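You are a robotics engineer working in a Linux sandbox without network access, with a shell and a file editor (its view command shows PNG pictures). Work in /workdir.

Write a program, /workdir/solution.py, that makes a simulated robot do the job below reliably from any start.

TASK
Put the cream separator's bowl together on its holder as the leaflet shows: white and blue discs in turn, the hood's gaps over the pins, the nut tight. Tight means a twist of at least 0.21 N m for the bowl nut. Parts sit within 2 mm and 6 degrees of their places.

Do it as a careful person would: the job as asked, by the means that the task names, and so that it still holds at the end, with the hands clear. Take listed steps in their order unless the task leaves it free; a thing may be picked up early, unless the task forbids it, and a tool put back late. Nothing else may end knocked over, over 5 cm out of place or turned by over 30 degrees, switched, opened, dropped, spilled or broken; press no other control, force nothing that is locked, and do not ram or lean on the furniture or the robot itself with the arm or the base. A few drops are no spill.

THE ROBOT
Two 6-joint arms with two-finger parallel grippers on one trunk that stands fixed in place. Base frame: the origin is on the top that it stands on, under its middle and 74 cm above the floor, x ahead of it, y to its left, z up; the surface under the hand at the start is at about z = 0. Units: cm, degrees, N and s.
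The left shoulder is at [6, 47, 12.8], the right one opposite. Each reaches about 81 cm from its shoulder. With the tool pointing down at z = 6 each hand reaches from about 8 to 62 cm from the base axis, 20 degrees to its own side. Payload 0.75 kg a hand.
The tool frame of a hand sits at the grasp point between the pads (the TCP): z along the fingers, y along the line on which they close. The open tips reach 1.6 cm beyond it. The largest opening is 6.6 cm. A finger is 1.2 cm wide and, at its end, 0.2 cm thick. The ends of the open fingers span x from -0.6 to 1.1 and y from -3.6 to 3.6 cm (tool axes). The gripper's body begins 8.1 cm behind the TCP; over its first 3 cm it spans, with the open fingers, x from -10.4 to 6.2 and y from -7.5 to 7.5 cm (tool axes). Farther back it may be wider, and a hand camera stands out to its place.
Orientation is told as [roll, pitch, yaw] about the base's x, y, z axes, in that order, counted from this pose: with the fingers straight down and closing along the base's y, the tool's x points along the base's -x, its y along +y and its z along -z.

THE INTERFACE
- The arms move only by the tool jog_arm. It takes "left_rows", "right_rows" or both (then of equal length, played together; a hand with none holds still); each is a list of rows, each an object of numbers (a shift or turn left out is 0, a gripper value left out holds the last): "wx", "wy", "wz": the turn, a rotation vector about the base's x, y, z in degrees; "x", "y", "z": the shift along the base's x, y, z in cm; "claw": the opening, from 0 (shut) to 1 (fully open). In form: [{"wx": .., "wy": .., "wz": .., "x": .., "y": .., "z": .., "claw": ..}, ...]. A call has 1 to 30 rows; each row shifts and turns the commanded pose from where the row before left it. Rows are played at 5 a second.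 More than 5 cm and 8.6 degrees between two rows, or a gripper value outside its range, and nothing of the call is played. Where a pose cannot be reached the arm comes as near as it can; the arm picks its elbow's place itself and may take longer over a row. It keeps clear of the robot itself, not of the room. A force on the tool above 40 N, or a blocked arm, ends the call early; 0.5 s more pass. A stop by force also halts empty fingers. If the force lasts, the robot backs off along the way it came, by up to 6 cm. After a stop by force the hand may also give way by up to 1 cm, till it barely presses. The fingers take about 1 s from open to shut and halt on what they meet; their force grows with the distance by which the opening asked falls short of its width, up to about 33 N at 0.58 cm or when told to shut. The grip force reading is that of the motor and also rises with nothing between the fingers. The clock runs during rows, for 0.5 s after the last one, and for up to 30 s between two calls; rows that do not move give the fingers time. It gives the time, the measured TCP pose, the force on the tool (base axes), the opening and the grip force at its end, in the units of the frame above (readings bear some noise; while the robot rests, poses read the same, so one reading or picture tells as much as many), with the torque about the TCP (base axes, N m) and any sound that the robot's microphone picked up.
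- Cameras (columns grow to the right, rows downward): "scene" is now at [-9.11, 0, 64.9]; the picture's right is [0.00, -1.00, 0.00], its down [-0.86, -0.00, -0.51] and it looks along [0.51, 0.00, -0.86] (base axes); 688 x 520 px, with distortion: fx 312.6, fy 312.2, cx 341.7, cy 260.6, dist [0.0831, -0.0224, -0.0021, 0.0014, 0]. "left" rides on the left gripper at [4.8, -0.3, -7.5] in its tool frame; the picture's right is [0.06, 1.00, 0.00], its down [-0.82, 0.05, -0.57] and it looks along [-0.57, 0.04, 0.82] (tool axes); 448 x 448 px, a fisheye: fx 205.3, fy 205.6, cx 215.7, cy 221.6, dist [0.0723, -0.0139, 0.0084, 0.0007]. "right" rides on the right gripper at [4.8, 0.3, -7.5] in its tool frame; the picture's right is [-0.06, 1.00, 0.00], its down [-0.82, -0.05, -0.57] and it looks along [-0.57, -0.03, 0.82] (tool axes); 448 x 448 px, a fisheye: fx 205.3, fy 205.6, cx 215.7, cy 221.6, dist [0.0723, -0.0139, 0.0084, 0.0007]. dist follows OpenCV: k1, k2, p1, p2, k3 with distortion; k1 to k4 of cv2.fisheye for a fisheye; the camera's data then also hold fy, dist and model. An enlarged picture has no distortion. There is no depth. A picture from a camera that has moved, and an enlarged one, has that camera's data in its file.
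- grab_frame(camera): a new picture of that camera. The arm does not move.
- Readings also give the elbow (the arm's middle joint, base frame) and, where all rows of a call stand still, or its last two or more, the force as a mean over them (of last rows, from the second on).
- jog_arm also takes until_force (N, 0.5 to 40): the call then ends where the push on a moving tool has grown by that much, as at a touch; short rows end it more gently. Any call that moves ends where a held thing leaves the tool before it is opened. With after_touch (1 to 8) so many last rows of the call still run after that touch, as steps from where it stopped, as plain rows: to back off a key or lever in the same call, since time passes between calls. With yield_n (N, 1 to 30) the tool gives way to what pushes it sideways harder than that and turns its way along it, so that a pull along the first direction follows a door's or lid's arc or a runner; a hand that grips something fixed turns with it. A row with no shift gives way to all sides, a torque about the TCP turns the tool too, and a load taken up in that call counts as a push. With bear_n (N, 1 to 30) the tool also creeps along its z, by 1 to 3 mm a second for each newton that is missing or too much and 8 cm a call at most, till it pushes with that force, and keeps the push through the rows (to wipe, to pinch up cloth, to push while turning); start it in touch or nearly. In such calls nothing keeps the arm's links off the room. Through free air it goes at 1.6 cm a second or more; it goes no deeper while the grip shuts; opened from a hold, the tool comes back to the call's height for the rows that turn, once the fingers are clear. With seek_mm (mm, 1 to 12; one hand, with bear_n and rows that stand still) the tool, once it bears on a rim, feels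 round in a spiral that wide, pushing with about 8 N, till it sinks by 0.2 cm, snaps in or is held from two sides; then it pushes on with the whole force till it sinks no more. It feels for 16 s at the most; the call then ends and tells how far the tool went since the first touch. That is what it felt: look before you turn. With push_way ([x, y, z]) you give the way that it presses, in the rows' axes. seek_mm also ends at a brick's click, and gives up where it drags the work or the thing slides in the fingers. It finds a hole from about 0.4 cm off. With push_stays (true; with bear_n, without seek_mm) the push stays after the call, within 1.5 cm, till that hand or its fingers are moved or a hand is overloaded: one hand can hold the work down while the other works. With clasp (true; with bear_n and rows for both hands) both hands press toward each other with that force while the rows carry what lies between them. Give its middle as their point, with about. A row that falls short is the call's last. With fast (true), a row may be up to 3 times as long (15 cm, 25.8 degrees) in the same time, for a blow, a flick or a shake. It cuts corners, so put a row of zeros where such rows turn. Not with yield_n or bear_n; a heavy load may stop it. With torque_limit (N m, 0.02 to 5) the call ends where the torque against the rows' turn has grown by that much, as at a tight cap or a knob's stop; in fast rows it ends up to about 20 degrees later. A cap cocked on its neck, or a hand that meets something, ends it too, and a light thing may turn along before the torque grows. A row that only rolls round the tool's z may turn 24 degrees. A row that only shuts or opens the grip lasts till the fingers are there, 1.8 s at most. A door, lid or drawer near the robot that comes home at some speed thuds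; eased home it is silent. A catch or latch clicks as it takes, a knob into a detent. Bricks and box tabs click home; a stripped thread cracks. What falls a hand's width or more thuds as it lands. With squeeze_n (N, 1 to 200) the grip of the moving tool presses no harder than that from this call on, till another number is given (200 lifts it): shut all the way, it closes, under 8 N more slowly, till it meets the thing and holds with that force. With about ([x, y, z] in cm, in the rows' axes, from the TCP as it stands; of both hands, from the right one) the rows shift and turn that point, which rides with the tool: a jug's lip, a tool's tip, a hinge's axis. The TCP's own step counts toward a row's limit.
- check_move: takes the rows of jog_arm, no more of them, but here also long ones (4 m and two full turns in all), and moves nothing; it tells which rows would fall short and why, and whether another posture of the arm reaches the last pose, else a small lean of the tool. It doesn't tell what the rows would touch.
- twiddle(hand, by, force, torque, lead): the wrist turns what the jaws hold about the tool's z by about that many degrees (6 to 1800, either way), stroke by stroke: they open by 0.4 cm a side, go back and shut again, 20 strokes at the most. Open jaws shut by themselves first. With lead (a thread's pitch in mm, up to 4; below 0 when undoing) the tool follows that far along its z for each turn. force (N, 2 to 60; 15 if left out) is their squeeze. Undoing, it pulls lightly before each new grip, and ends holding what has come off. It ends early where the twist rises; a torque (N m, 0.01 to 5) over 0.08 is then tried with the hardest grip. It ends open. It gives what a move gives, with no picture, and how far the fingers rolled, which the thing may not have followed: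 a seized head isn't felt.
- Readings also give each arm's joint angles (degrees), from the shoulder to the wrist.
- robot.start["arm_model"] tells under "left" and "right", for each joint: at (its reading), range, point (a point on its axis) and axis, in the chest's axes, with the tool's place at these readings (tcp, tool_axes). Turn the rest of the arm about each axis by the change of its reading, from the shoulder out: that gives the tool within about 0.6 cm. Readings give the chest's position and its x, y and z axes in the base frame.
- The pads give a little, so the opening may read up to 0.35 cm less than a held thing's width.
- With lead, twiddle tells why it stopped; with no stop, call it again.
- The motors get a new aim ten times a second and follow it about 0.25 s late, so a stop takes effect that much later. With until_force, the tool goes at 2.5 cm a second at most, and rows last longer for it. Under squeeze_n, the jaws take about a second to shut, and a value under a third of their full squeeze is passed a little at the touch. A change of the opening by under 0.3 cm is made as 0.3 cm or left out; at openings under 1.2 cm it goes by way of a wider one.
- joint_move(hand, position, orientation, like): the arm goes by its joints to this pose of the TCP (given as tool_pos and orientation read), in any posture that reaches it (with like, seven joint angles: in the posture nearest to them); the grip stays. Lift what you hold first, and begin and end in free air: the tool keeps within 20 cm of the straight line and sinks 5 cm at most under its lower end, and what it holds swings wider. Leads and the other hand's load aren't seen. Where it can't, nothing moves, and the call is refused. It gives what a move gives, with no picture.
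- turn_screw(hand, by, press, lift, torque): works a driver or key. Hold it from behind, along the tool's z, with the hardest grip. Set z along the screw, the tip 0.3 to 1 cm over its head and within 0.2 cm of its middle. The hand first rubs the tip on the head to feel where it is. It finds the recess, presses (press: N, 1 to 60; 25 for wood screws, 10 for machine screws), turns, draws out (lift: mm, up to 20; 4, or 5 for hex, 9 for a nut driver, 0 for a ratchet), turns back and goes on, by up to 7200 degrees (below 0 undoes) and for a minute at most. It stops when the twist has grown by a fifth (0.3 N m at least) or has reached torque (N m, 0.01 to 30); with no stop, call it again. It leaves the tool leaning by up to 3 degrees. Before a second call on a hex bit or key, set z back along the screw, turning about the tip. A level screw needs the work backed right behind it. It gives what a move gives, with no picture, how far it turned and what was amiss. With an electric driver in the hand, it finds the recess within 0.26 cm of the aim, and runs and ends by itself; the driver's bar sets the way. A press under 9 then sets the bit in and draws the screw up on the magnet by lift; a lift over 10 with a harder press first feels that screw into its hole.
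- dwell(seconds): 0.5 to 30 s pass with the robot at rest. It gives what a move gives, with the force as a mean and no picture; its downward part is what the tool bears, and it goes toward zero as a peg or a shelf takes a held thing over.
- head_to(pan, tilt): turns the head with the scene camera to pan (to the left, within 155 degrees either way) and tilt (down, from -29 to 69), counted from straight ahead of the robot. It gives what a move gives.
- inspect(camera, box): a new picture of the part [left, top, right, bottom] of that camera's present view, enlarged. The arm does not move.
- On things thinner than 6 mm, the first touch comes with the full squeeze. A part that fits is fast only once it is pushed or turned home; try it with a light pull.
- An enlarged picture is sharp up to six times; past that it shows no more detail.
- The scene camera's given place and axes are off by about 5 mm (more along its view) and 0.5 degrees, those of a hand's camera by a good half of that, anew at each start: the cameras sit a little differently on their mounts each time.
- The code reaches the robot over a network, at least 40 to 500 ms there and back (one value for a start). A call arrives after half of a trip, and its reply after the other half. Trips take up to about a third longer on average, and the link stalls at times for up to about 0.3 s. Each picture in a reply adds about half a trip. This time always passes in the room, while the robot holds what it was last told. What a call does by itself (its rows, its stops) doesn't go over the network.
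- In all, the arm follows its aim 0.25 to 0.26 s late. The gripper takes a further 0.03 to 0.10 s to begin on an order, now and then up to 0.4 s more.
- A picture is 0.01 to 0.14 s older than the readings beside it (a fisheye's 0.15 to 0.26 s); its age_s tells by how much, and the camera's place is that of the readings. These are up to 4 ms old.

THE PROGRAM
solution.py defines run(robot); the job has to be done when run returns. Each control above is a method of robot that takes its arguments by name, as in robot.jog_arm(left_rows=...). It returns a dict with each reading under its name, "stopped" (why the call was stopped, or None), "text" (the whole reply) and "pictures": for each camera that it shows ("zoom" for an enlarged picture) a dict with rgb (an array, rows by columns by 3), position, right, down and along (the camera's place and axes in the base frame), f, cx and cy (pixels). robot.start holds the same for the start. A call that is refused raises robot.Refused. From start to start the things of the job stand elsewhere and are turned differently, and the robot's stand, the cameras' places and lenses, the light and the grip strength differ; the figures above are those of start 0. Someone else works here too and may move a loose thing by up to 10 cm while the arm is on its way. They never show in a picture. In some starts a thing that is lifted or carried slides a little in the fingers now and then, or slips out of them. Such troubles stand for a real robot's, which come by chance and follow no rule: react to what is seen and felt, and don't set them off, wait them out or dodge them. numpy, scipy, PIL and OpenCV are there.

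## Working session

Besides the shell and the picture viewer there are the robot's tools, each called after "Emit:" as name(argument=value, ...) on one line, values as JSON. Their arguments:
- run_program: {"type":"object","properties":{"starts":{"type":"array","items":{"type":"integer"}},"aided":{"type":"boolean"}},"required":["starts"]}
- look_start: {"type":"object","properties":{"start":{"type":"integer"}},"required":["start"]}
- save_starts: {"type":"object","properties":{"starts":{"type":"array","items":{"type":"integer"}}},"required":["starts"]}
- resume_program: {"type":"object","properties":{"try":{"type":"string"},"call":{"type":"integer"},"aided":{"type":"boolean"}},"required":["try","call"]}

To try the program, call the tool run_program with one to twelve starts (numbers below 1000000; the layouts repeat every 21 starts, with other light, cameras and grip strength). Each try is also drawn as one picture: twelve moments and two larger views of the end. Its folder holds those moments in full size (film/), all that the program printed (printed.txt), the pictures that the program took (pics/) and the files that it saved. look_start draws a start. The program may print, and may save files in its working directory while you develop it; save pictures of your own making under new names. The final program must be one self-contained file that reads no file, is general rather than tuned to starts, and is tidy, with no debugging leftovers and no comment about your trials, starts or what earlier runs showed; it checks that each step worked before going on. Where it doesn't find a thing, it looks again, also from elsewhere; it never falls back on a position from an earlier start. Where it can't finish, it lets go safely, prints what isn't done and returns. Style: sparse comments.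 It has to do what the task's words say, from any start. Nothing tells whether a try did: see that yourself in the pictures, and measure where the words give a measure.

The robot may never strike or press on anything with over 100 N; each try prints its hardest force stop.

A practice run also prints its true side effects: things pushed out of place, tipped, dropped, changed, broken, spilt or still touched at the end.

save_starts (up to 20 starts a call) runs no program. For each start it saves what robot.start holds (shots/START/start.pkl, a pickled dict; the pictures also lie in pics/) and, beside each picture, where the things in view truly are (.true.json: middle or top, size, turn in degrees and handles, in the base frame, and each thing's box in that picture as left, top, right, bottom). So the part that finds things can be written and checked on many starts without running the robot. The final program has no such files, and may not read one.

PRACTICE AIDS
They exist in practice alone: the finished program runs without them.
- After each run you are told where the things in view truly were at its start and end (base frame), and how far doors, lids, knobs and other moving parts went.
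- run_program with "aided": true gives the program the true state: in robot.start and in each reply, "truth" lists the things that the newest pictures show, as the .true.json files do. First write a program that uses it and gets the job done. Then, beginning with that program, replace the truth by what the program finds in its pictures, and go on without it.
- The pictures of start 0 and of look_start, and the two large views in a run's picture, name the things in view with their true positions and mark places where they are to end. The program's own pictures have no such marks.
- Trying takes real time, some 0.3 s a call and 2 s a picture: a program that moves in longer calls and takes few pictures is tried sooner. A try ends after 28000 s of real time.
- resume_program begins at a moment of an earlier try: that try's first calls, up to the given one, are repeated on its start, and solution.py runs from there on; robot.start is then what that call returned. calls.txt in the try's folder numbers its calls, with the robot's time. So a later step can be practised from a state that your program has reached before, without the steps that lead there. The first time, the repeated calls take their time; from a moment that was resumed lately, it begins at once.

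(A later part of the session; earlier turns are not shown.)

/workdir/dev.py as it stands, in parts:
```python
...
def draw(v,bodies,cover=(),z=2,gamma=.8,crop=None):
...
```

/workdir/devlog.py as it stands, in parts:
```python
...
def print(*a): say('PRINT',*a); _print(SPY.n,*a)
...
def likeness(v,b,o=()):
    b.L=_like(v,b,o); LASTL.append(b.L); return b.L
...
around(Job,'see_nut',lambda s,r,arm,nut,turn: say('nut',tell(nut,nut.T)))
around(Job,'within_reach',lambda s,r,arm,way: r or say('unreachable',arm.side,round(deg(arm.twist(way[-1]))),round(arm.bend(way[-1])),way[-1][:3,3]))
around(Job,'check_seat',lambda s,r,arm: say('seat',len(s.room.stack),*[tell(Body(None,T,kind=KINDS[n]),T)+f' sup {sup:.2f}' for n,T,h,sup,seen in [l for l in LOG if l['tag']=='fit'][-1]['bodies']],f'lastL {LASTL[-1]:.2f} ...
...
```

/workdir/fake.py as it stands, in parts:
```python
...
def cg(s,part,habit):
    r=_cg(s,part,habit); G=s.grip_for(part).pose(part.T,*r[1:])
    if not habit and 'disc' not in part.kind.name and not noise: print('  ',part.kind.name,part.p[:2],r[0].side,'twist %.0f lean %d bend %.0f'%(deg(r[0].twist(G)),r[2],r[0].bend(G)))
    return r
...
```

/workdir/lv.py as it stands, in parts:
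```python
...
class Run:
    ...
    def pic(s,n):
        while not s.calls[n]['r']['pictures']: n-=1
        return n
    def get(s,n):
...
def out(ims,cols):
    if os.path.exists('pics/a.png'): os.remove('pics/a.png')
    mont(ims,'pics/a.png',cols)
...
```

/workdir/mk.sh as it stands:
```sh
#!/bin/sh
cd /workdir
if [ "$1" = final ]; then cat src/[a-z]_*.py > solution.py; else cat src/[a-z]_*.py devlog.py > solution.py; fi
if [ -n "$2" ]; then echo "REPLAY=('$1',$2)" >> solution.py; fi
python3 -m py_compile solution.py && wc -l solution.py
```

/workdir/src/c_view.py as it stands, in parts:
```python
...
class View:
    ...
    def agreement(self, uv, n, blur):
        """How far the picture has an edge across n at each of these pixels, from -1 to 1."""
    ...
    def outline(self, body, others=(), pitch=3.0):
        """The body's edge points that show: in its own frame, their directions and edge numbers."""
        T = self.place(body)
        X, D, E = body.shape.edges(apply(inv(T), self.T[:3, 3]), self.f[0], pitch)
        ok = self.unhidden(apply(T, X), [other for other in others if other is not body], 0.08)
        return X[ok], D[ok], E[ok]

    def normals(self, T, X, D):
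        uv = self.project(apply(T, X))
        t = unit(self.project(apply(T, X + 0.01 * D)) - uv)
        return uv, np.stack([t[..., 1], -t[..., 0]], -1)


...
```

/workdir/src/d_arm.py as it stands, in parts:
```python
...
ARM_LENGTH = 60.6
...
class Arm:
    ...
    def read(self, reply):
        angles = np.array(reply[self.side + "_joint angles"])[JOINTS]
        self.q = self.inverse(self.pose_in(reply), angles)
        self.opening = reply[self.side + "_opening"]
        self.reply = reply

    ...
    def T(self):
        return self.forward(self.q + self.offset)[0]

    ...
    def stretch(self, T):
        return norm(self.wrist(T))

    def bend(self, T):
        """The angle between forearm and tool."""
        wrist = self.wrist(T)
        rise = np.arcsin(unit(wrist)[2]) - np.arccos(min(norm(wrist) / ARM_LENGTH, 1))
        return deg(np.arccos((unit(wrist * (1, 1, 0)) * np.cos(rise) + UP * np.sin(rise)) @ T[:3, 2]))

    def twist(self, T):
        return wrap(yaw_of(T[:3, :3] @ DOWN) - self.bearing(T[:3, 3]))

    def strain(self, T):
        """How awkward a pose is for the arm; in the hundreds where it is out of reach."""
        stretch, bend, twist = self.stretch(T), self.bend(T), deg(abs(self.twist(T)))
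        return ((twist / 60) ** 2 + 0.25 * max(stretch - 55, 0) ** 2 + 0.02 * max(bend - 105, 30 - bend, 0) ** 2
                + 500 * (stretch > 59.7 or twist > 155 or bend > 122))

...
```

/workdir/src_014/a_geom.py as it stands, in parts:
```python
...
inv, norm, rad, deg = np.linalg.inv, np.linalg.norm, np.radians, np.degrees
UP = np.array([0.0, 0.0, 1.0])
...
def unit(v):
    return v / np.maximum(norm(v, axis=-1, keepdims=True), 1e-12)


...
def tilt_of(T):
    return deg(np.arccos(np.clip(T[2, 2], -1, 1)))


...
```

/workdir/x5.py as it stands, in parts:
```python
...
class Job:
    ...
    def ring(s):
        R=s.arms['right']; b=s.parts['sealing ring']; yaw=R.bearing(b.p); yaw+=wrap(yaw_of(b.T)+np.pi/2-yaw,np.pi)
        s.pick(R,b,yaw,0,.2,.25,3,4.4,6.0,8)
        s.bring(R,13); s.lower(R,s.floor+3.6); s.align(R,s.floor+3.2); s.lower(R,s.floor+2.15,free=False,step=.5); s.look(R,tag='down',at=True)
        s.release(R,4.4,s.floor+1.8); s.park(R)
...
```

```bash
cd /workdir && python3 - <<'E'
p='src/d_arm.py'; s=open(p).read()
a=s.index('    def bend(self, T):'); b=s.index('    def twist(self, T):')
s=s[:a]+'''    def wrist_angles(self, T):
        """How far the wrist is bent and rolled, in degrees."""
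        wrist = self.wrist(T)
        rise = np.arcsin(unit(wrist)[2]) - np.arccos(min(norm(wrist) / ARM_LENGTH, 1))
        x, y, z = (unit(wrist * (1, 1, 0)) * np.cos(rise) + UP * np.sin(rise)) @ T[:3, :3]
        return deg(np.arccos(z)), deg(abs(np.arctan2(y, -x)))

'''+s[b:]
s=s.replace('''        stretch, bend, twist = self.stretch(T), self.bend(T), deg(abs(self.twist(T)))
        return ((twist / 60) ** 2 + 0.25 * max(stretch - 55, 0) ** 2 + 0.02 * max(bend - 105, 30 - bend, 0) ** 2
                + 500 * (stretch > 59.7 or twist > 155 or bend > 122))''','''        stretch, (bend, roll) = self.stretch(T), self.wrist_angles(T)
        return ((roll / 70) ** 2 + 0.25 * max(stretch - 55, 0) ** 2 + 0.02 * max(bend - 105, 30 - bend, 0) ** 2
                + 500 * (stretch > 59.7 or roll > 160 or bend > 122))''')
open(p,'w').write(s)
E
sed -i 's/round(arm.bend(way\[-1\]))/np.round(arm.wrist_angles(way[-1]))/' devlog.py
sed -i "s/'twist %.0f lean %d bend %.0f'%(deg(r\[0\].twist(G)),r\[2\],r\[0\].bend(G))/'twist %.0f lean %d bend %.0f roll %.0f'%(deg(r[0].twist(G)),r[2],*r[0].wrist_angles(G)),r[0].inverse(G,r[0].inverse(r[0].arc(r[0].T,G)[len(r[0].arc(r[0].T,G))\/\/2],r[0].q)).round()/" fake.py
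export OMP_NUM_THREADS=1; for p in "11 2" "9 10" "15 16" "7 17"; do set -- $p; (python3 fake.py $1 0 > o1.txt & python3 fake.py $2 0 > o2.txt; wait; cat o1.txt o2.txt) 2>&1 | tail -40; done
```

```text
   base [13.73 35.14] left twist -138 lean 25 bend 66 roll 143 [  58.  -37.  155.    3.   64. -143.]
   ring [ 18.66 -55.98] right twist -5 lean 0 bend 50 roll 4 [-36. -24. 156.   0.  49.   4.]
   cone [34.69 32.87] left twist -4 lean 20 bend 31 roll 8 [ 25.  -7. 138.   4.  30.  -8.]
   hood [ 31.02 -58.81] right twist -25 lean 20 bend 43 roll 43 [-17. -19. 141. -16.  41.  43.]
   nut [ 40.28 -53.83] right twist 38 lean 30 bend 30 roll 92 [-25.   4. 136.  51.  30. -94.]
11 calls 258 rows 2366 cpu 22
   base [15.09 28.73] left twist 14 lean 15 bend 37 roll 34 [ 74. -42. 163. -16.  35.  35.]
   ring [ 27.81 -51.83] right twist 2 lean 0 bend 48 roll 3 [-13. -10. 143.   0.  47.  -3.]
   cone [13.49  7.93] right twist -2 lean 20 bend 48 roll 3 [83. 32. 81. -1. 48.  3.]
   hood [ 41.14 -25.18] right twist -12 lean 20 bend 40 roll 21 [ 35.   5. 116.  -9.  39.  21.]
   nut [ 42.84 -42.34] right twist 38 lean 20 bend 35 roll 65 [ -1.   8. 126.  26.  34. -66.]
2 calls 253 rows 2271 cpu 21
   base [25.93 44.01] left twist 9 lean 15 bend 46 roll 15 [ 12. -31. 153.  -5.  44.  15.]
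   ring [ 29.85 -55.19] right twist -1 lean 0 bend 48 roll 0 [-19.  -4. 138.   1.  47.   0.]
   cone [43.16 13.92] left twist 2 lean 20 bend 42 roll 2 [42. 22. 97. -0. 41.  2.]
   hood [ 32.25 -11.96] right twist -33 lean 20 bend 47 roll 49 [ 59.  11. 108. -17.  47.  50.]
   nut [ 10.29 -60.12] right twist 14 lean 0 bend 49 roll 14 [-72. -27. 160.  -0.  47. -14.]
9 calls 264 rows 2453 cpu 23
   base [16.55 55.74] left twist 30 lean 5 bend 61 roll 36 [-35. -40. 156.  -3.  60.  36.]
   ring [ 38.93 -37.65] right twist 14 lean 10 bend 40 roll 19 [ 14.   5. 127.   5.  39. -19.]
   cone [36.04 43.1 ] left twist 18 lean 20 bend 32 roll 3 [ -1. -11. 142.  19.  30.  -4.]
   hood [ 45.54 -18.3 ] right twist 44 lean 20 bend 56 roll 59 [ 30.  21.  92.  18.  55. -59.]
   nut [ 14.32 -33.21] right twist 4 lean 10 bend 40 roll 5 [ 58. -30. 162.   1.  38.  -5.]
10 calls 261 rows 2343 cpu 22
   base [25.54 58.85] left twist 9 lean 15 bend 43 roll 15 [-28. -25. 149.  -5.  42.  16.]
   ring [ 11.53 -32.38] right twist -19 lean 10 bend 43 roll 29 [ 75. -32. 162.  -6.  41.  29.]
   cone [51.32 30.07] left twist 1 lean 20 bend 41 roll 0 [ 20.  20. 100.   1.  41.  -0.]
   hood [ 41.59 -33.51] right twist -11 lean 20 bend 39 roll 18 [ 23.  -0. 123.  -7.  38.  18.]
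   nut [ 14.22 -19.57] right twist 25 lean 10 bend 37 roll 33 [ 70.  -3. 138.   8.  36. -34.]
15 calls 260 rows 2343 cpu 21
   base [31.39 37.07] left twist -59 lean 15 bend 51 roll 79 [ 12. -10. 136.  17.  50. -79.]
   ring [ 19.04 -55.75] right twist -6 lean 0 bend 49 roll 5 [-35. -23. 156.   1.  48.   5.]
   cone [38.49 10.56] left twist -2 lean 20 bend 40 roll 2 [ 48.  20. 100.  -0.  40.  -2.]
   hood [ 31.31 -46.48] right twist 11 lean 20 bend 48 roll 49 [-22. -22. 146.  33.  47. -50.]
   nut [ 44.44 -35.15] right twist -16 lean 0 bend 56 roll 16 [ 17.  20. 105.   0.  55.  16.]
16 calls 266 rows 2442 cpu 22
   base [23.   46.82] left twist 39 lean 5 bend 51 roll 34 [ -5. -43. 159.   4.  50.  33.]
   ring [ 27.42 -48.15] right twist 3 lean 0 bend 48 roll 3 [ -3. -12. 145.   0.  46.  -3.]
   cone [43.32 28.01] left twist -3 lean 20 bend 34 roll 5 [ 26.   9. 117.   2.  34.  -5.]
   hood [ 48.8  -41.58] right twist -7 lean 40 bend 13 roll 42 [ 11.   1. 129. -37.  12.  44.]
   nut [ 47.83 -12.31] right twist 18 lean 0 bend 75 roll 18 [ 40.  45.  60.  -0.  75. -18.]
7 calls 258 rows 2328 cpu 21
   base [30.9  49.16] left twist 15 lean 15 bend 42 roll 25 [ -1. -20. 145.  -8.  41.  25.]
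   ring [ 25.78 -48.05] right twist 3 lean 0 bend 47 roll 4 [ -4. -14. 149.   1.  46.  -4.]
   cone [45.3  34.39] left twist 19 lean 20 bend 37 roll 7 [  8.   7. 119.  26.  36.  -7.]
   hood [ 50.34 -32.13] right twist -39 lean 30 bend 43 roll 70 [ 28.  14. 107. -33.  43.  70.]
   nut [ 37.56 -41.76] right twist 29 lean 0 bend 49 roll 29 [  9.   7. 125.  -0.  48. -29.]
17 calls 260 rows 2346 cpu 21
```

```bash
cd /workdir && export OMP_NUM_THREADS=1; for p in "1 2" "3 4" "5 6"; do set -- $p; (timeout 250 python3 fake.py 6 0.07 $1 > o1.txt 2>&1 & timeout 250 python3 fake.py 11 0.25 $2 > o2.txt 2>&1; wait; for f in o1.txt o2.txt; do grep -v '^Setback\|LIMIT' $f | tail -12; grep -c LIMIT $f; done; cat o1.txt o2.txt >> oall.txt) ; done; grep ^Setback oall.txt | sed 's/white disc\|blue disc\|top disc\|base\|cone\|ring\|hood\|left\|right/X/g' | sort | uniq -c; rm oall.txt
```

```text
6 calls 274 rows 2513 cpu 24
0
11 calls 577 rows 5111 cpu 55
0
6 calls 290 rows 2552 cpu 24
0
11 calls 323 rows 2799 cpu 32
0
6 calls 300 rows 2628 cpu 23
0
11 calls 391 rows 3311 cpu 39
0
     15 Setback: the X arm was stopped: noise
     16 Setback: the X does not show in the fingers
     11 Setback: the X is not in its seat
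      7 Setback: the X is not where it was seen
      1 Setback: the bowl does not look as it should
      2 Setback: the fingers do not come round the X
     16 Setback: the nut does not show on the spindle
      1 Setback: the nut is not in its seat
      1 Setback: the nut is not where it was seen
```

```bash
cd /workdir && ./mk.sh
```

```text
1717 solution.py
```

Emit:
run_program(starts=[21,23,24,25,28,30,31,32,36,37,38,39], aided=true)

```text
start 21: the program ran to its end; ended at 258 s after 121 calls; force stops 0; side effects: none; picture: runs/016_start21/film.png
truly, at the start (base frame, cm): bowl base middle [3.8, 29.4, 5.3], turned 47.0 degrees; sealing ring middle [27.7, -47.7, 1.5], turned -79.0 degrees; distributor cone middle [42.8, 36.9, 2.9], turned -19.0 degrees; white disc middle [26.8, 7.3, 3.0], turned -101.0 degrees; blue disc middle [21.0, -36.2, 3.0], turned -94.0 degrees; white disc middle [35.8, 5.5, 3.0], turned -101.0 degrees; blue disc middle [28.5, 16.3, 3.0], turned -101.0 degrees; white disc middle [21.6, -27.0, 3.0], turned -94.0 degrees; blue disc middle [31.4, -18.4, 3.0], turned -94.0 degrees; white disc middle [22.3, -17.8, 3.0], turned -94.0 degrees; blue disc middle [30.2, 25.3, 3.0], turned -101.0 degrees; white disc middle [37.5, 14.6, 3.0], turned -101.0 degrees; red top disc middle [30.8, -27.6, 3.7], turned -94.0 degrees; bowl hood middle [51.7, -38.2, 3.6], turned 53.0 degrees; bowl nut middle [39.0, -49.3, 0.7], turned 87.0 degrees; drying board middle [33.0, 15.4, 2.3], turned -101.0 degrees
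truly, at the end (base frame, cm): bowl base middle [26.5, -5.0, 6.7], turned 89.0 degrees; sealing ring middle [26.5, -4.9, 3.4], turned -15.0 degrees; distributor cone middle [42.8, 36.9, 2.9], turned -19.0 degrees; white disc middle [26.8, 7.3, 3.0], turned -101.0 degrees; blue disc middle [21.0, -36.2, 3.0], turned -94.0 degrees; white disc middle [35.8, 5.5, 3.0], turned -101.0 degrees; blue disc middle [28.5, 16.3, 3.0], turned -101.0 degrees; white disc middle [21.6, -27.0, 3.0], turned -94.0 degrees; blue disc middle [31.4, -18.4, 3.0], turned -94.0 degrees; white disc middle [22.3, -17.8, 3.0], turned -94.0 degrees; blue disc middle [30.2, 25.3, 3.0], turned -101.0 degrees; white disc middle [37.5, 14.6, 3.0], turned -101.0 degrees; red top disc middle [30.8, -27.6, 3.7], turned -94.0 degrees; bowl hood middle [51.7, -38.2, 3.6], turned 53.0 degrees; bowl nut middle [39.0, -49.3, 0.7], turned 87.0 degrees; ring rest middle [27.7, -47.7, 0.7], turned -79.0 degrees
84 Setback: the ring is not in its seat
89 Setback: the ring is not where it was seen
109 Setback: the ring lies out of reach
111 Setback: the ring lies out of reach
113 Setback: the ring lies out of reach
115 Setback: the ring lies out of reach
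117 Setback: the ring lies out of reach
119 Setback: the ring lies out of reach
121 Setback: the ring lies out of reach
121 Not done: ring, cone, white disc, blue disc, white disc, blue disc, white disc, blue disc, white disc, blue disc, white disc, top disc, hood, nut (the ring lies out of reach)
end: 121 calls 258s cpu 41

start 23: the program ran to its end; ended at 946 s after 606 calls; force stops 0; side effects: none; picture: runs/016_start23/film.png
truly, at the start (base frame, cm): bowl base middle [14.4, 30.0, 5.5], turned 121.0 degrees; sealing ring middle [27.5, -51.9, 1.5], turned -88.0 degrees; distributor cone middle [13.3, 8.2, 2.9], turned -16.0 degrees; white disc middle [28.2, 8.8, 3.0], turned -86.0 degrees; blue disc middle [20.6, -36.9, 3.0], turned -87.0 degrees; white disc middle [37.4, 9.3, 3.0], turned -86.0 degrees; blue disc middle [27.6, 18.0, 3.0], turned -86.0 degrees; white disc middle [20.1, -27.7, 3.0], turned -87.0 degrees; blue disc middle [28.8, -18.1, 3.0], turned -87.0 degrees; white disc middle [19.6, -18.6, 3.0], turned -87.0 degrees; blue disc middle [27.1, 27.1, 3.0], turned -86.0 degrees; white disc middle [36.8, 18.5, 3.0], turned -86.0 degrees; red top disc middle [29.3, -27.3, 3.7], turned -87.0 degrees; bowl hood middle [41.2, -25.3, 3.6], turned -166.0 degrees; bowl nut middle [42.8, -42.6, 0.7], turned 74.0 degrees; drying board middle [32.2, 18.2, 2.3], turned -86.0 degrees
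truly, at the end (base frame, cm): bowl base middle [26.5, -5.0, 6.7], turned 87.0 degrees; sealing ring middle [26.5, -5.1, 3.4], turned -19.0 degrees; distributor cone middle [26.5, -5.0, 6.4], turned -38.0 degrees; white disc middle [26.4, -5.1, 5.9], turned -85.0 degrees; blue disc middle [26.5, -5.1, 5.6], turned 66.0 degrees; white disc middle [26.5, -5.0, 6.6], turned -105.0 degrees; blue disc middle [26.4, -5.1, 6.3], turned -98.0 degrees; white disc middle [26.5, -5.1, 5.2], turned -98.0 degrees; blue disc middle [26.5, -5.1, 4.9], turned -85.0 degrees; white disc middle [26.4, -5.0, 4.6], turned -86.0 degrees; blue disc middle [26.5, -5.1, 7.0], turned -97.0 degrees; white disc middle [26.5, -5.0, 7.3], turned -123.0 degrees; red top disc middle [26.5, -5.1, 8.4], turned -61.0 degrees; bowl hood middle [26.5, -5.0, 7.2], turned -95.0 degrees; bowl nut middle [26.5, -5.0, 11.4], turned 74.0 degrees; ring rest middle [27.3, -51.9, 0.7], turned -89.0 degrees
end: 606 calls 946s cpu 68

start 24: the program ran to its end; ended at 982 s after 655 calls; force stops 0; side effects: none; picture: runs/016_start24/film.png
truly, at the start (base frame, cm): bowl base middle [24.0, 53.7, 5.3], turned -178.0 degrees; sealing ring middle [19.8, -39.4, 1.5], turned -118.0 degrees; distributor cone middle [41.1, 41.2, 3.4], turned 152.0 degrees; white disc middle [25.9, 17.7, 3.0], turned -100.0 degrees; blue disc middle [23.8, -24.8, 3.0], turned -93.0 degrees; white disc middle [34.9, 16.2, 3.0], turned -100.0 degrees; blue disc middle [27.4, 26.8, 3.0], turned -100.0 degrees; white disc middle [24.3, -15.6, 3.0], turned -93.0 degrees; blue disc middle [33.9, -6.8, 3.0], turned -93.0 degrees; white disc middle [24.7, -6.4, 3.0], turned -93.0 degrees; blue disc middle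 [29.0, 35.9, 3.0], turned -100.0 degrees; white disc middle [36.5, 25.2, 3.0], turned -100.0 degrees; red top disc middle [33.4, -16.0, 3.7], turned -93.0 degrees; bowl hood middle [37.8, -27.9, 4.3], turned -79.0 degrees; bowl nut middle [47.3, -36.3, 0.7], turned -22.0 degrees; ring rest middle [19.8, -39.4, 0.7], turned -118.0 degrees
truly, at the end (base frame, cm): bowl base middle [26.5, 5.0, 6.7], turned 87.0 degrees; bowl hood middle [26.6, 5.0, 7.2], turned -93.0 degrees; bowl nut middle [26.5, 5.0, 11.4], turned 77.0 degrees; bowl rest middle [26.7, 47.5, 1.0], turned -88.0 degrees; ring rest middle [19.8, -39.6, 0.7], turned -115.0 degrees; drying board middle [32.0, 26.0, 2.3], turned -100.0 degrees
476 Setback: the fingers do not come round the nut
end: 655 calls 982s cpu 77

start 25: the program ran to its end; ended at 902 s after 591 calls; force stops 0; side effects: none; picture: runs/016_start25/film.png
truly, at the start (base frame, cm): bowl base middle [43.4, 29.9, 5.3], turned -148.0 degrees; sealing ring middle [28.4, -49.9, 1.5], turned -72.0 degrees; distributor cone middle [45.8, 13.2, 2.9], turned -52.0 degrees; white disc middle [19.8, 6.0, 3.0], turned -82.0 degrees; blue disc middle [19.6, -37.0, 3.0], turned -84.0 degrees; white disc middle [28.9, 7.3, 3.0], turned -82.0 degrees; blue disc middle [18.5, 15.1, 3.0], turned -82.0 degrees; white disc middle [18.7, -27.9, 3.0], turned -84.0 degrees; blue disc middle [27.0, -17.8, 3.0], turned -84.0 degrees; white disc middle [17.8, -18.7, 3.0], turned -84.0 degrees; blue disc middle [17.2, 24.2, 3.0], turned -82.0 degrees; white disc middle [27.6, 16.4, 3.0], turned -82.0 degrees; red top disc middle [27.8, -27.0, 3.7], turned -84.0 degrees; bowl hood middle [44.4, -16.7, 3.6], turned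 -111.0 degrees; bowl nut middle [41.9, -42.7, 0.7], turned -1.0 degrees; drying board middle [23.1, 15.7, 2.3], turned -82.0 degrees
truly, at the end (base frame, cm): bowl base middle [26.4, -4.9, 6.7], turned 90.0 degrees; sealing ring middle [26.3, -4.9, 3.4], turned 1.0 degrees; distributor cone middle [26.4, -4.9, 6.4], turned -83.0 degrees; white disc middle [26.4, -4.8, 4.6], turned -102.0 degrees; blue disc middle [26.4, -4.8, 7.0], turned -56.0 degrees; white disc middle [26.5, -4.8, 5.2], turned -89.0 degrees; blue disc middle [26.4, -4.8, 4.9], turned -102.0 degrees; white disc middle [26.5, -4.9, 6.6], turned -83.0 degrees; blue disc middle [26.5, -4.8, 6.3], turned -72.0 degrees; white disc middle [17.8, -18.8, 3.0], turned -84.0 degrees; blue disc middle [26.5, -4.9, 5.6], turned -101.0 degrees; white disc middle [26.5, -4.8, 5.9], turned -100.0 degrees; red top disc middle [27.8, -27.0, 3.7], turned -84.0 degrees; bowl hood middle [44.4, -16.7, 3.6], turned -111.0 degrees; bowl nut middle [41.9, -42.7, 0.7], turned -1.0 degrees; ring rest middle [28.7, -50.1, 0.7], turned -71.0 degrees
335 Setback: the white disc is not where it was seen
359 Setback: the white disc does not show in the fingers
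364 Setback: the white disc does not show in the fingers
382 Setback: the white disc is not in its seat
399 Setback: the white disc does not show in the fingers
508 Setback: the white disc is not where it was seen
574 Setback: the white disc lies out of reach
577 Setback: the white disc lies out of reach
579 Setback: the white disc lies out of reach
581 Setback: the white disc lies out of reach
583 Setback: the white disc lies out of reach
585 Setback: the white disc lies out of reach
587 Setback: the white disc lies out of reach
589 Setback: the white disc lies out of reach
589 Not done: white disc, top disc, hood, nut (the white disc lies out of reach)
end: 591 calls 902s cpu 92

start 28: the program ran to its end; ended at 200 s after 114 calls; force stops 0; side effects: none; picture: runs/016_start28/film.png
truly, at the start (base frame, cm): bowl base middle [21.9, 47.4, 5.5], turned -24.0 degrees; sealing ring middle [27.9, -47.7, 1.5], turned -95.0 degrees; distributor cone middle [43.3, 28.4, 2.9], turned -30.0 degrees; white disc middle [18.2, 14.6, 3.0], turned -95.0 degrees; blue disc middle [25.5, -31.9, 3.0], turned -90.0 degrees; white disc middle [27.3, 13.8, 3.0], turned -95.0 degrees; blue disc middle [19.0, 23.7, 3.0], turned -95.0 degrees; white disc middle [25.5, -22.7, 3.0], turned -90.0 degrees; blue disc middle [34.8, -13.6, 3.0], turned -90.0 degrees; white disc middle [25.6, -13.5, 3.0], turned -90.0 degrees; blue disc middle [19.8, 32.9, 3.0], turned -95.0 degrees; white disc middle [28.1, 22.9, 3.0], turned -95.0 degrees; red top disc middle [34.7, -22.8, 3.7], turned -90.0 degrees; bowl hood middle [49.8, -41.4, 3.6], turned -100.0 degrees; bowl nut middle [48.2, -11.8, 0.7], turned -93.0 degrees; drying board middle [23.6, 23.3, 2.3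], turned -95.0 degrees
truly, at the end (base frame, cm): bowl base middle [26.4, -0.1, 6.7], turned -90.0 degrees; sealing ring middle [26.4, 0.0, 3.4], turned -29.0 degrees; distributor cone middle [43.3, 28.4, 2.9], turned -30.0 degrees; white disc middle [18.2, 14.6, 3.0], turned -95.0 degrees; blue disc middle [25.5, -31.9, 3.0], turned -90.0 degrees; white disc middle [27.3, 13.8, 3.0], turned -95.0 degrees; blue disc middle [19.0, 23.7, 3.0], turned -95.0 degrees; white disc middle [25.5, -22.7, 3.0], turned -90.0 degrees; blue disc middle [34.8, -13.6, 3.0], turned -90.0 degrees; white disc middle [25.6, -13.5, 3.0], turned -90.0 degrees; blue disc middle [19.8, 32.9, 3.0], turned -95.0 degrees; white disc middle [28.1, 22.9, 3.0], turned -95.0 degrees; red top disc middle [34.7, -22.8, 3.7], turned -90.0 degrees; bowl hood middle [49.8, -41.4, 3.6], turned -100.0 degrees; bowl nut middle [48.2, -11.8, 0.7], turned -93.0 degrees; ring rest middle [27.9, -47.7, 0.7], turned -95.0 degrees
96 Setback: the ring is not in its seat
98 Setback: the ring lies out of reach
100 Setback: the ring lies out of reach
102 Setback: the ring lies out of reach
104 Setback: the ring lies out of reach
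106 Setback: the ring lies out of reach
108 Setback: the ring lies out of reach
110 Setback: the ring lies out of reach
112 Setback: the ring lies out of reach
112 Not done: ring, cone, white disc, blue disc, white disc, blue disc, white disc, blue disc, white disc, blue disc, white disc, top disc, hood, nut (the ring lies out of reach)
end: 114 calls 200s cpu 31

start 30: the program ran to its end; ended at 223 s after 122 calls; force stops 0; side effects: none; picture: runs/016_start30/film.png
truly, at the start (base frame, cm): bowl base middle [26.3, 44.3, 5.3], turned -5.0 degrees; sealing ring middle [30.9, -54.9, 1.5], turned -60.0 degrees; distributor cone middle [43.7, 14.4, 2.9], turned -88.0 degrees; white disc middle [15.6, 4.0, 3.0], turned -102.0 degrees; blue disc middle [21.0, -41.9, 3.0], turned -90.0 degrees; white disc middle [24.6, 2.0, 3.0], turned -102.0 degrees; blue disc middle [17.5, 13.0, 3.0], turned -102.0 degrees; white disc middle [21.0, -32.7, 3.0], turned -90.0 degrees; blue disc middle [30.2, -23.5, 3.0], turned -90.0 degrees; white disc middle [21.0, -23.5, 3.0], turned -90.0 degrees; blue disc middle [19.5, 22.0, 3.0], turned -102.0 degrees; white disc middle [26.5, 11.0, 3.0], turned -102.0 degrees; red top disc middle [30.2, -32.7, 3.7], turned -90.0 degrees; bowl hood middle [33.4, -11.6, 3.6], turned 7.0 degrees; drying board middle [22.0, 12.0, 2.3], turned -102.0 degrees; leaflet middle [53.4, -14.7, 13.3], turned -77.0 degrees
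truly, at the end (base frame, cm): bowl base middle [21.5, -10.1, 6.7], turned -90.0 degrees; sealing ring middle [21.4, -10.1, 3.4], turned 29.0 degrees; distributor cone middle [43.7, 14.4, 2.9], turned -88.0 degrees; white disc middle [15.6, 4.0, 3.0], turned -102.0 degrees; blue disc middle [21.0, -41.9, 3.0], turned -90.0 degrees; white disc middle [24.6, 2.0, 3.0], turned -102.0 degrees; blue disc middle [17.5, 13.0, 3.0], turned -102.0 degrees; white disc middle [21.0, -32.7, 3.0], turned -90.0 degrees; blue disc middle [30.2, -23.5, 3.0], turned -90.0 degrees; white disc middle [21.0, -23.5, 3.0], turned -90.0 degrees; blue disc middle [19.5, 22.0, 3.0], turned -102.0 degrees; white disc middle [26.5, 11.0, 3.0], turned -102.0 degrees; red top disc middle [30.2, -32.7, 3.7], turned -90.0 degrees; bowl hood middle [33.4, -11.6, 3.6], turned 7.0 degrees; bowl nut middle [11.4, -60.2, 0.7], turned -28.0 degrees; ring rest middle [31.0, -55.3, 0.7], turned -60.0 degrees
93 Setback: the ring is not in its seat
98 Setback: the ring is not where it was seen
110 Setback: the ring lies out of reach
112 Setback: the ring lies out of reach
114 Setback: the ring lies out of reach
116 Setback: the ring lies out of reach
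118 Setback: the ring lies out of reach
120 Setback: the ring lies out of reach
122 Setback: the ring lies out of reach
122 Not done: ring, cone, white disc, blue disc, white disc, blue disc, white disc, blue disc, white disc, blue disc, white disc, top disc, hood, nut (the ring lies out of reach)
end: 122 calls 223s cpu 39

start 31: the program ran to its end; ended at 1070 s after 679 calls; force stops 0; side effects: none; picture: runs/016_start31/film.png
truly, at the start (base frame, cm): bowl base middle [17.4, 55.6, 5.3], turned -113.0 degrees; sealing ring middle [39.1, -37.5, 1.5], turned -111.0 degrees; distributor cone middle [36.7, 43.5, 3.4], turned -144.0 degrees; white disc middle [28.4, 17.0, 3.0], turned -84.0 degrees; blue disc middle [25.8, -25.7, 3.0], turned -90.0 degrees; white disc middle [37.6, 18.0, 3.0], turned -84.0 degrees; blue disc middle [27.4, 26.1, 3.0], turned -84.0 degrees; white disc middle [25.8, -16.5, 3.0], turned -90.0 degrees; blue disc middle [34.9, -7.3, 3.0], turned -90.0 degrees; white disc middle [25.7, -7.3, 3.0], turned -90.0 degrees; blue disc middle [26.4, 35.3, 3.0], turned -84.0 degrees; white disc middle [36.5, 27.2, 3.0], turned -84.0 degrees; red top disc middle [35.0, -16.5, 3.7], turned -90.0 degrees; bowl hood middle [46.5, -18.5, 3.6], turned -61.0 degrees; bowl nut middle [14.8, -33.0, 0.7], turned 153.0 degrees; ring rest middle [39.1, -37.5, 0.7], turned -111.0 degrees
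truly, at the end (base frame, cm): bowl base middle [26.5, 5.0, 6.7], turned 87.0 degrees; bowl hood middle [26.5, 5.0, 7.2], turned -93.0 degrees; bowl nut middle [26.5, 5.0, 11.4], turned -102.0 degrees; bowl rest middle [26.5, 48.0, 1.0], turned -90.0 degrees; ring rest middle [39.0, -37.6, 0.7], turned -109.0 degrees; drying board middle [31.9, 26.7, 2.3], turned -84.0 degrees
41 Setback: the left arm was stopped: stopped in row 3 (left hand): the held thing left the tool; the commanded pose is now the measured one
46 Setback: the base is not in its seat
end: 679 calls 1070s cpu 74

start 32: the program ran to its end; ended at 289 s after 216 calls; force stops 3, the hardest at 48 N; side effects: none; picture: runs/016_start32/film.png
truly, at the start (base frame, cm): bowl base middle [12.3, 35.0, 5.2], turned -112.0 degrees; sealing ring middle [18.9, -56.5, 1.5], turned -105.0 degrees; distributor cone middle [35.0, 32.0, 2.9], turned -25.0 degrees; white disc middle [24.7, 1.7, 3.0], turned -99.0 degrees; blue disc middle [25.6, -41.7, 3.0], turned -77.0 degrees; white disc middle [33.8, 0.3, 3.0], turned -99.0 degrees; blue disc middle [26.1, 10.8, 3.0], turned -99.0 degrees; white disc middle [23.5, -32.7, 3.0], turned -77.0 degrees; blue disc middle [30.3, -21.7, 3.0], turned -77.0 degrees; white disc middle [21.4, -23.8, 3.0], turned -77.0 degrees; blue disc middle [27.5, 19.9, 3.0], turned -99.0 degrees; white disc middle [35.2, 9.4, 3.0], turned -99.0 degrees; red top disc middle [32.4, -30.6, 3.7], turned -77.0 degrees; bowl hood middle [31.6, -60.0, 3.6], turned -77.0 degrees; bowl nut middle [40.5, -54.4, 0.7], turned 175.0 degrees; drying board middle [27.9, -31.7, 2.3], turned -77.0 degrees
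truly, at the end (base frame, cm): bowl base middle [21.5, -10.1, 6.7], turned 90.0 degrees; sealing ring middle [21.3, -10.2, 3.6], turned -29.0 degrees; distributor cone middle [35.0, 32.0, 2.9], turned -25.0 degrees; white disc middle [24.7, 1.7, 3.0], turned -99.0 degrees; blue disc middle [25.6, -41.7, 3.0], turned -77.0 degrees; white disc middle [33.8, 0.3, 3.0], turned -99.0 degrees; blue disc middle [26.1, 10.8, 3.0], turned -99.0 degrees; white disc middle [23.5, -32.7, 3.0], turned -77.0 degrees; blue disc middle [30.3, -21.7, 3.0], turned -77.0 degrees; white disc middle [21.4, -23.8, 3.0], turned -77.0 degrees; blue disc middle [27.5, 19.9, 3.0], turned -99.0 degrees; white disc middle [35.2, 9.4, 3.0], turned -99.0 degrees; red top disc middle [32.4, -30.6, 3.7], turned -77.0 degrees; bowl hood middle [31.6, -60.0, 3.6], turned -77.0 degrees; bowl nut middle [40.5, -54.4, 0.7], turned 175.0 degrees; ring rest middle [19.3, -56.9, 0.7], turned -104.0 degrees
42 Setback: the left arm was stopped: stopped in row 5 (left hand): the held thing left the tool; the commanded pose is now the measured one
47 Setback: the base is not in its seat
102 Setback: the right arm was stopped: stopped in row 2 (right hand): the force on the tool passed its limit at 48 N (the readings are from after the stop); the commanded pose is now the measured one
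124 Setback: the right arm was stopped: stopped in row 3 (right hand): the force on the tool passed its limit at 43 N (the readings are from after the stop); the commanded pose is now the measured one
149 Setback: the right arm was stopped: stopped in row 6 (right hand): the force on the tool passed its limit at 40 N (the readings are from after the stop); the commanded pose is now the measured one
201 Setback: the ring is not in its seat
206 Setback: the ring lies out of reach
208 Setback: the ring lies out of reach
210 Setback: the ring lies out of reach
212 Setback: the ring lies out of reach
214 Setback: the ring lies out of reach
214 Not done: ring, cone, white disc, blue disc, white disc, blue disc, white disc, blue disc, white disc, blue disc, white disc, top disc, hood, nut (the ring lies out of reach)
end: 216 calls 289s cpu 45

start 36: the program ran to its end; ended at 933 s after 611 calls; force stops 0; side effects: none; picture: runs/016_start36/film.png
truly, at the start (base frame, cm): bowl base middle [25.7, 58.7, 5.3], turned 32.0 degrees; sealing ring middle [13.0, -32.4, 1.5], turned -100.0 degrees; distributor cone middle [51.9, 30.5, 2.9], turned 74.0 degrees; white disc middle [19.5, 17.6, 3.0], turned -94.0 degrees; blue disc middle [26.0, -26.9, 3.0], turned -90.0 degrees; white disc middle [28.7, 17.0, 3.0], turned -94.0 degrees; blue disc middle [20.2, 26.7, 3.0], turned -94.0 degrees; white disc middle [26.0, -17.7, 3.0], turned -90.0 degrees; blue disc middle [35.2, -8.5, 3.0], turned -90.0 degrees; white disc middle [26.0, -8.5, 3.0], turned -90.0 degrees; blue disc middle [20.8, 35.9, 3.0], turned -94.0 degrees; white disc middle [29.3, 26.1, 3.0], turned -94.0 degrees; red top disc middle [35.2, -17.7, 3.7], turned -90.0 degrees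; bowl hood middle [43.6, -33.5, 3.6], turned 26.0 degrees; bowl nut middle [15.7, -19.7, 0.7], turned 69.0 degrees; bowl rest middle [26.5, 48.0, 1.0], turned -90.0 degrees
truly, at the end (base frame, cm): bowl base middle [26.5, 5.0, 6.7], turned -93.0 degrees; bowl hood middle [26.4, 5.0, 7.2], turned 87.0 degrees; bowl nut middle [26.5, 5.0, 11.4], turned 17.0 degrees; bowl rest middle [26.5, 48.0, 1.0], turned -90.0 degrees; drying board middle [24.7, 26.4, 2.3], turned -94.0 degrees; ring rest middle [12.8, -32.7, 0.7], turned -101.0 degrees; drying board middle [30.6, -17.7, 2.3], turned -90.0 degrees
end: 611 calls 933s cpu 68

start 37: the program ran to its end; ended at 357 s after 217 calls; force stops 0; side effects: none; picture: runs/016_start37/film.png
truly, at the start (base frame, cm): bowl base middle [31.2, 36.3, 5.3], turned -116.0 degrees; sealing ring middle [19.0, -56.5, 1.5], turned -68.0 degrees; distributor cone middle [38.2, 9.9, 2.9], turned -82.0 degrees; white disc middle [15.3, 3.0, 3.0], turned -96.0 degrees; blue disc middle [22.4, -42.2, 3.0], turned -93.0 degrees; white disc middle [24.5, 2.1, 3.0], turned -96.0 degrees; blue disc middle [16.3, 12.2, 3.0], turned -96.0 degrees; white disc middle [22.8, -33.0, 3.0], turned -93.0 degrees; blue disc middle [32.4, -24.3, 3.0], turned -93.0 degrees; white disc middle [23.2, -23.8, 3.0], turned -93.0 degrees; blue disc middle [17.2, 21.3, 3.0], turned -96.0 degrees; white disc middle [25.4, 11.2, 3.0], turned -96.0 degrees; red top disc middle [32.0, -33.5, 3.7], turned -93.0 degrees; bowl hood middle [31.5, -48.3, 4.5], turned -94.0 degrees; bowl nut middle [44.5, -35.8, 0.7], turned -89.0 degrees; drying board middle [20.8, 11.7, 2.3], turned -96.0 degrees
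truly, at the end (base frame, cm): bowl base middle [21.4, -10.0, 6.7], turned -90.0 degrees; sealing ring middle [21.5, -10.1, 3.4], turned 42.0 degrees; distributor cone middle [38.2, 9.9, 2.9], turned -82.0 degrees; white disc middle [15.2, 3.1, 3.0], turned -95.0 degrees; blue disc middle [22.4, -42.2, 3.0], turned -93.0 degrees; white disc middle [24.6, 2.2, 3.0], turned -98.0 degrees; blue disc middle [16.3, 12.2, 3.0], turned -96.0 degrees; white disc middle [22.8, -33.0, 3.0], turned -93.0 degrees; blue disc middle [32.4, -24.3, 3.0], turned -93.0 degrees; white disc middle [23.2, -23.8, 3.0], turned -93.0 degrees; blue disc middle [17.2, 21.3, 3.0], turned -96.0 degrees; white disc middle [25.4, 11.2, 3.0], turned -96.0 degrees; red top disc middle [32.0, -33.5, 3.7], turned -93.0 degrees; bowl hood middle [31.5, -48.3, 4.5], turned -94.0 degrees; bowl nut middle [44.5, -35.8, 0.7], turned -89.0 degrees; ring rest middle [19.1, -57.0, 0.7], turned -67.0 degrees
63 Setback: the base does not come over the bowl's middle
67 Setback: the left arm fell short of its aim
71 Setback: the left arm fell short of its aim
83 Setback: the base is not in its seat
196 Setback: the ring is not in its seat
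201 Setback: the ring lies out of reach
203 Setback: the ring lies out of reach
205 Setback: the ring lies out of reach
207 Setback: the ring lies out of reach
209 Setback: the ring lies out of reach
211 Setback: the ring lies out of reach
213 Setback: the ring lies out of reach
215 Setback: the ring lies out of reach
215 Not done: ring, cone, white disc, blue disc, white disc, blue disc, white disc, blue disc, white disc, blue disc, white disc, top disc, hood, nut (the ring lies out of reach)
end: 217 calls 357s cpu 38

start 38: the program ran to its end; ended at 1369 s after 936 calls; force stops 1, the hardest at 41 N; side effects: none; picture: runs/016_start38/film.png
truly, at the start (base frame, cm): bowl base middle [30.0, 48.9, 5.3], turned 35.0 degrees; sealing ring middle [25.0, -47.7, 1.5], turned -115.0 degrees; distributor cone middle [44.5, 35.2, 3.6], turned -160.0 degrees; white disc middle [31.6, 12.6, 3.0], turned -99.0 degrees; blue disc middle [24.8, -30.4, 3.0], turned -91.0 degrees; white disc middle [40.7, 11.3, 3.0], turned -99.0 degrees; blue disc middle [33.0, 21.7, 3.0], turned -99.0 degrees; white disc middle [25.0, -21.2, 3.0], turned -91.0 degrees; blue disc middle [34.4, -12.1, 3.0], turned -91.0 degrees; white disc middle [25.2, -12.0, 3.0], turned -91.0 degrees; blue disc middle [34.3, 30.8, 3.0], turned -99.0 degrees; white disc middle [42.1, 20.4, 3.0], turned -99.0 degrees; red top disc middle [34.2, -21.3, 3.7], turned -91.0 degrees; bowl hood middle [50.0, -32.2, 3.6], turned 33.0 degrees; bowl nut middle [36.9, -41.6, 0.7], turned 68.0 degrees; drying board middle [29.6, -21.3, 2.3], turned -91.0 degrees
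truly, at the end (base frame, cm): bowl base middle [26.5, 0.0, 6.7], turned -90.0 degrees; sealing ring middle [26.6, 0.1, 3.4], turned -16.0 degrees; bowl hood middle [26.6, 0.2, 7.7], turned 97.0 degrees; bowl nut middle [26.5, 0.0, 12.3], turned 97.0 degrees; ring rest middle [25.7, -47.6, 0.7], turned -114.0 degrees; bowl rest middle [26.5, 43.0, 1.0], turned -90.0 degrees; drying board middle [29.6, -21.3, 2.3], turned -91.0 degrees; drying board middle [37.5, 21.1, 2.3], turned -99.0 degrees
67 Setback: the right arm was stopped: stopped in row 3 (right hand): the force on the tool passed its limit at 41 N (the readings are from after the stop); the commanded pose is now the measured one
572 Setback: the hood does not go down to its seat
651 Setback: the bowl does not look as it should
685 Setback: the nut is not in its seat
714 Setback: the fingers missed the nut
747 Setback: the fingers missed the nut
788 Setback: the fingers do not come round the nut
797 Setback: the nut is not where it was seen
814 Setback: the nut is not where it was seen
874 Setback: the nut is not where it was seen
935 Setback: the nut is not where it was seen
935 Not done: nut (the nut is not where it was seen)
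end: 936 calls 1369s cpu 283

start 39: the program ran to its end; ended at 931 s after 585 calls; force stops 0; side effects: none; picture: runs/016_start39/film.png
truly, at the start (base frame, cm): bowl base middle [46.1, 39.6, 5.3], turned -175.0 degrees; sealing ring middle [29.0, -52.3, 1.5], turned -94.0 degrees; distributor cone middle [8.9, 23.1, 2.9], turned 37.0 degrees; white disc middle [32.4, 8.2, 3.0], turned -83.0 degrees; blue disc middle [23.3, -36.6, 3.0], turned -93.0 degrees; white disc middle [41.6, 9.2, 3.0], turned -83.0 degrees; blue disc middle [31.4, 17.3, 3.0], turned -83.0 degrees; white disc middle [23.7, -27.4, 3.0], turned -93.0 degrees; blue disc middle [33.3, -18.6, 3.0], turned -93.0 degrees; white disc middle [24.1, -18.2, 3.0], turned -93.0 degrees; blue disc middle [30.3, 26.4, 3.0], turned -83.0 degrees; white disc middle [40.5, 18.3, 3.0], turned -83.0 degrees; red top disc middle [32.9, -27.8, 3.7], turned -93.0 degrees; bowl hood middle [51.3, -25.0, 3.6], turned -137.0 degrees; bowl nut middle [35.1, -61.8, 0.7], turned -40.0 degrees; drying board middle [36.0, 17.8, 2.3], turned -83.0 degrees
truly, at the end (base frame, cm): bowl base middle [26.5, -5.0, 6.7], turned 87.0 degrees; sealing ring middle [26.5, -4.9, 3.4], turned -25.0 degrees; distributor cone middle [26.5, -5.0, 6.4], turned 45.0 degrees; white disc middle [26.5, -5.1, 4.6], turned -94.0 degrees; blue disc middle [26.5, -5.0, 7.0], turned -62.0 degrees; white disc middle [26.6, -5.0, 5.2], turned -104.0 degrees; blue disc middle [26.5, -5.1, 4.9], turned -94.0 degrees; white disc middle [26.6, -5.0, 7.3], turned -61.0 degrees; blue disc middle [26.5, -5.0, 6.3], turned -71.0 degrees; white disc middle [26.5, -5.0, 6.6], turned -103.0 degrees; blue disc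 middle [26.5, -5.0, 5.6], turned -134.0 degrees; white disc middle [26.5, -5.0, 5.9], turned -124.0 degrees; red top disc middle [26.6, -5.0, 8.4], turned -71.0 degrees; bowl hood middle [26.6, -5.0, 7.2], turned -94.0 degrees; bowl nut middle [26.5, -5.0, 11.4], turned 16.0 degrees; ring rest middle [29.0, -52.3, 0.7], turned -94.0 degrees
end: 585 calls 931s cpu 67
```

```bash
cd /workdir; for s in 21 23 24 25 28 30 31 32 36 37 38 39; do echo "== $s"; grep -E "seat 2 |seat 1 ring|lowered to 3.55" runs/016_start$s/log.txt | head -3 | cut -c1-220; done; awk '$1>=72 && $1<=92' runs/016_start21/log.txt | cut -c1-250
```

```text
== 21
79 185s lowered to 3.55 (0, 0, 0): 3.32 [1.0, 2.2, 5.4]
84 193s seat 1 ring s0.00 L0.00 [26.37 -5.12 11.48] y65 t19.8 true [26.5, -4.9, 3.4] err [-0.2  -0.23  8.26] y-15 t0 sup 0.36 lastL 0.00
== 23
75 150s lowered to 3.55 (0, 0, 0): 3.7 [0.7, 1.7, 3.3]
79 155s seat 2 ring s0.00 L0.00 [26.08 -3.88  2.9 ] y72 t0.8 true [26.3, -5.0, 3.5] err [-0.22  1.12 -0.4 ] y-15 t2 sup 0.72 lastL 0.85
== 24
94 168s lowered to 3.55 (0, 0, 0): 3.53 [-0.5, -0.4, 1.2]
98 173s seat 2 ring s0.00 L0.00 [26.95  4.2   3.11] y-103 t0.5 true [26.4, 4.9, 3.4] err [ 0.55 -0.7  -0.09] y142 t0 sup 1.00 lastL 0.89
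== 25
95 169s lowered to 3.55 (0, 0, 0): 3.49 [1.1, 0.7, 2.9]
99 175s seat 2 ring s0.00 L0.00 [26.63 -5.1   3.17] y73 t0.1 true [26.5, -5.0, 3.4] err [ 0.13 -0.1  -0.03] y1 t0 sup 1.00 lastL 0.90
== 28
91 166s lowered to 3.55 (0, 0, 0): 3.6 [1.5, 1.2, 2.5]
96 171s seat 1 ring s0.00 L0.00 [26.77 -0.51 11.57] y69 t9.0 true [26.4, 0.0, 3.4] err [ 0.4  -0.49  8.37] y-29 t0 sup 0.24 lastL 0.05
== 30
88 173s lowered to 3.55 (0, 0, 0): 3.51 [1.3, 0.5, 2.8]
93 180s seat 1 ring s0.00 L0.00 [ 20.73 -11.01  11.82] y88 t14.4 true [21.4, -10.1, 3.4] err [-0.7  -0.87  8.61] y29 t0 sup 0.32 lastL 0.01
== 31
119 206s lowered to 3.55 (0, 0, 0): 3.27 [1.1, 4.9, 6.0]
123 211s seat 2 ring s0.00 L0.00 [26.52  5.15  3.14] y63 t0.3 true [26.5, 4.9, 3.4] err [ 0.02  0.25 -0.06] y-39 t0 sup 1.00 lastL 0.87
== 32
196 254s lowered to 3.55 (0, 0, 0): 3.62 [-0.5, 0.3, 7.8]
201 258s seat 1 ring s0.00 L0.00 [ 22.   -11.06  11.71] y76 t15.8 true [21.3, -10.2, 3.6] err [ 0.66 -0.82  8.3 ] y-29 t3 sup 0.35 lastL 0.02
== 36
95 161s lowered to 3.55 (0, 0, 0): 3.13 [1.0, 3.0, 3.6]
99 167s seat 2 ring s0.00 L0.00 [27.28  4.81  3.09] y3 t0.8 true [26.4, 4.9, 3.4] err [ 0.88 -0.09 -0.11] y-90 t0 sup 1.00 lastL 0.93
== 37
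191 320s lowered to 3.55 (0, 0, 0): 3.62 [-0.8, -0.7, 6.0]
196 325s seat 1 ring s0.00 L0.00 [ 20.77 -10.85  11.73] y105 t12.5 true [21.5, -10.1, 3.4] err [-0.68 -0.75  8.52] y42 t0 sup 0.33 lastL 0.08
== 38
102 173s lowered to 3.55 (0, 0, 0): 3.4 [0.2, 1.9, 7.3]
106 178s seat 2 ring s0.00 L0.00 [26.25  0.3   2.92] y102 t2.0 true [26.5, 0.0, 3.4] err [-0.24  0.3  -0.28] y-16 t0 sup 0.83 lastL 0.87
== 39
83 158s lowered to 3.55 (0, 0, 0): 3.55 [0.7, 1.4, 2.9]
87 163s seat 2 ring s0.00 L0.00 [26.68 -4.06  3.16] y81 t0.1 true [26.4, -5.0, 3.4] err [ 0.28  0.94 -0.04] y-20 t0 sup 1.00 lastL 0.86
73 176s watch#73 seen 389 sup 0.71 jump 0.5 [0.02 0.01 0.25] | held ring s0.82 L0.90 [26.68 -4.84  4.86] y65 t0.4 true [26.7, -5.1, 5.1] err [-0.02  0.26 -0.04] y-15 t0
73 176s lowered to 4.70 0: 4.86 [0.5, 0.8, 3.1]
74 176s watch#74 seen 390 sup 0.73 jump 0.5 [0.02 0.01 0.21] | held ring s0.82 L0.90 [26.68 -4.84  4.82] y65 t0.4 true [26.7, -5.1, 5.1] err [-0.02  0.26 -0.08] y-15 t0
77 181s watch#77 seen 389 sup 0.74 jump 0.6 [0.02 0.05 0.23] | held ring s0.84 L0.92 [26.5  -4.74  4.77] y65 t0.2 true [26.5, -5.0, 5.1] err [ 0.    0.26 -0.13] y-15 t0
79 185s watch#79 seen 417 sup 0.63 jump 0.4 [0.   0.08 0.04] | held ring s0.80 L0.88 [26.56 -4.65  3.32] y65 t0.8 true [26.5, -4.9, 3.8] err [ 0.06  0.25 -0.28] y-15 t1
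79 185s lowered to 3.55 (0, 0, 0): 3.32 [1.0, 2.2, 5.4]
81 190s claw 4.4 4.33 0.1
83 193s watch#83 seen 288 sup 0.79 jump 0.5 [-0.12  0.12  0.15]
84 193s seat 1 ring s0.00 L0.00 [26.37 -5.12 11.48] y65 t19.8 true [26.5, -4.9, 3.4] err [-0.2  -0.23  8.26] y-15 t0 sup 0.36 lastL 0.00
84 193s PRINT Setback: the ring is not in its seat
86 199s claw 4.4 4.33 0.0
87 199s grip ring right twist 76 lean -10
89 204s sight 2.5 ring s0.00 L0.00 [26.8  -4.73  2.44] y65 t3.2 true [26.5, -4.9, 3.4] err [ 0.29  0.18 -0.76] y-15 t0
89 204s picked 4.33 None
89 204s PRINT Setback: the ring is not where it was seen
91 209s claw 4.4 4.33 0.0
```

```bash
cd /workdir && export OMP_NUM_THREADS=1 && cat > t19.py <<'E'
from lv import *
ims=[]
for s,n in ((21,83),(28,95),(30,92),(37,195),(32,200),(23,79)):
    R=Run(f'016_start{s}'); n=R.pic(n); F=R.fits[n]; k=[i for i,f in enumerate(F) if f['bodies'][0][0]=='ring'][0]
    R.fits[n]=F[:k+1]; v,B,c=R.get(n); ring=B[-1]
    print(s,n,'holder',B[0].p,'ring',ring.p,tilt_of(ring.T),F[k]['bodies'][0][3:],'L',likeness(v,ring,B+c))
    X,D,_=v.outline(ring,B+c); print('   edges',len(X),v.agreement(*v.normals(ring.T,X,D),0).mean() if len(X) else 0)
    ims.append(draw(v,[ring],B[:-1]+c,z=4,crop=(ring.p,200)))
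out(ims,3)
E
python3 t19.py
```

```text
21 83 holder [26.52 -4.81  0.  ] ring [26.6  -4.67  2.73] 1.4546066157194373 (0.0, np.int64(0)) L 0.0
   edges 0 0
28 95 holder [26.46  0.47  0.  ] ring [26.47  0.59  2.63] 0.44920094231095586 (0.0, np.int64(0)) L 0.0
   edges 0 0
30 92 holder [ 20.73 -10.18  -0.  ] ring [ 20.75 -10.2    2.73] 0.9895633785015021 (0.0, np.int64(0)) L 0.0
   edges 0 0
37 195 holder [ 21.88 -10.36   0.  ] ring [ 21.92 -10.38   2.71] 1.4353500603945202 (0.0, np.int64(0)) L 0.0
   edges 0 0
32 200 holder [ 21.85 -10.09   0.  ] ring [21.96 -9.95  3.22] 0.4211439954418449 (np.float64(0.5855855855855856), np.int64(111)) L 0.3343887319219332
   edges 128 0.892832549163554
23 79 holder [26.18 -4.    0.  ] ring [26.08 -3.88  2.9 ] 0.813240259339346 (np.float64(0.7222222222222222), np.int64(36)) L 0.8521558142262341
   edges 63 0.8521558142262341
```

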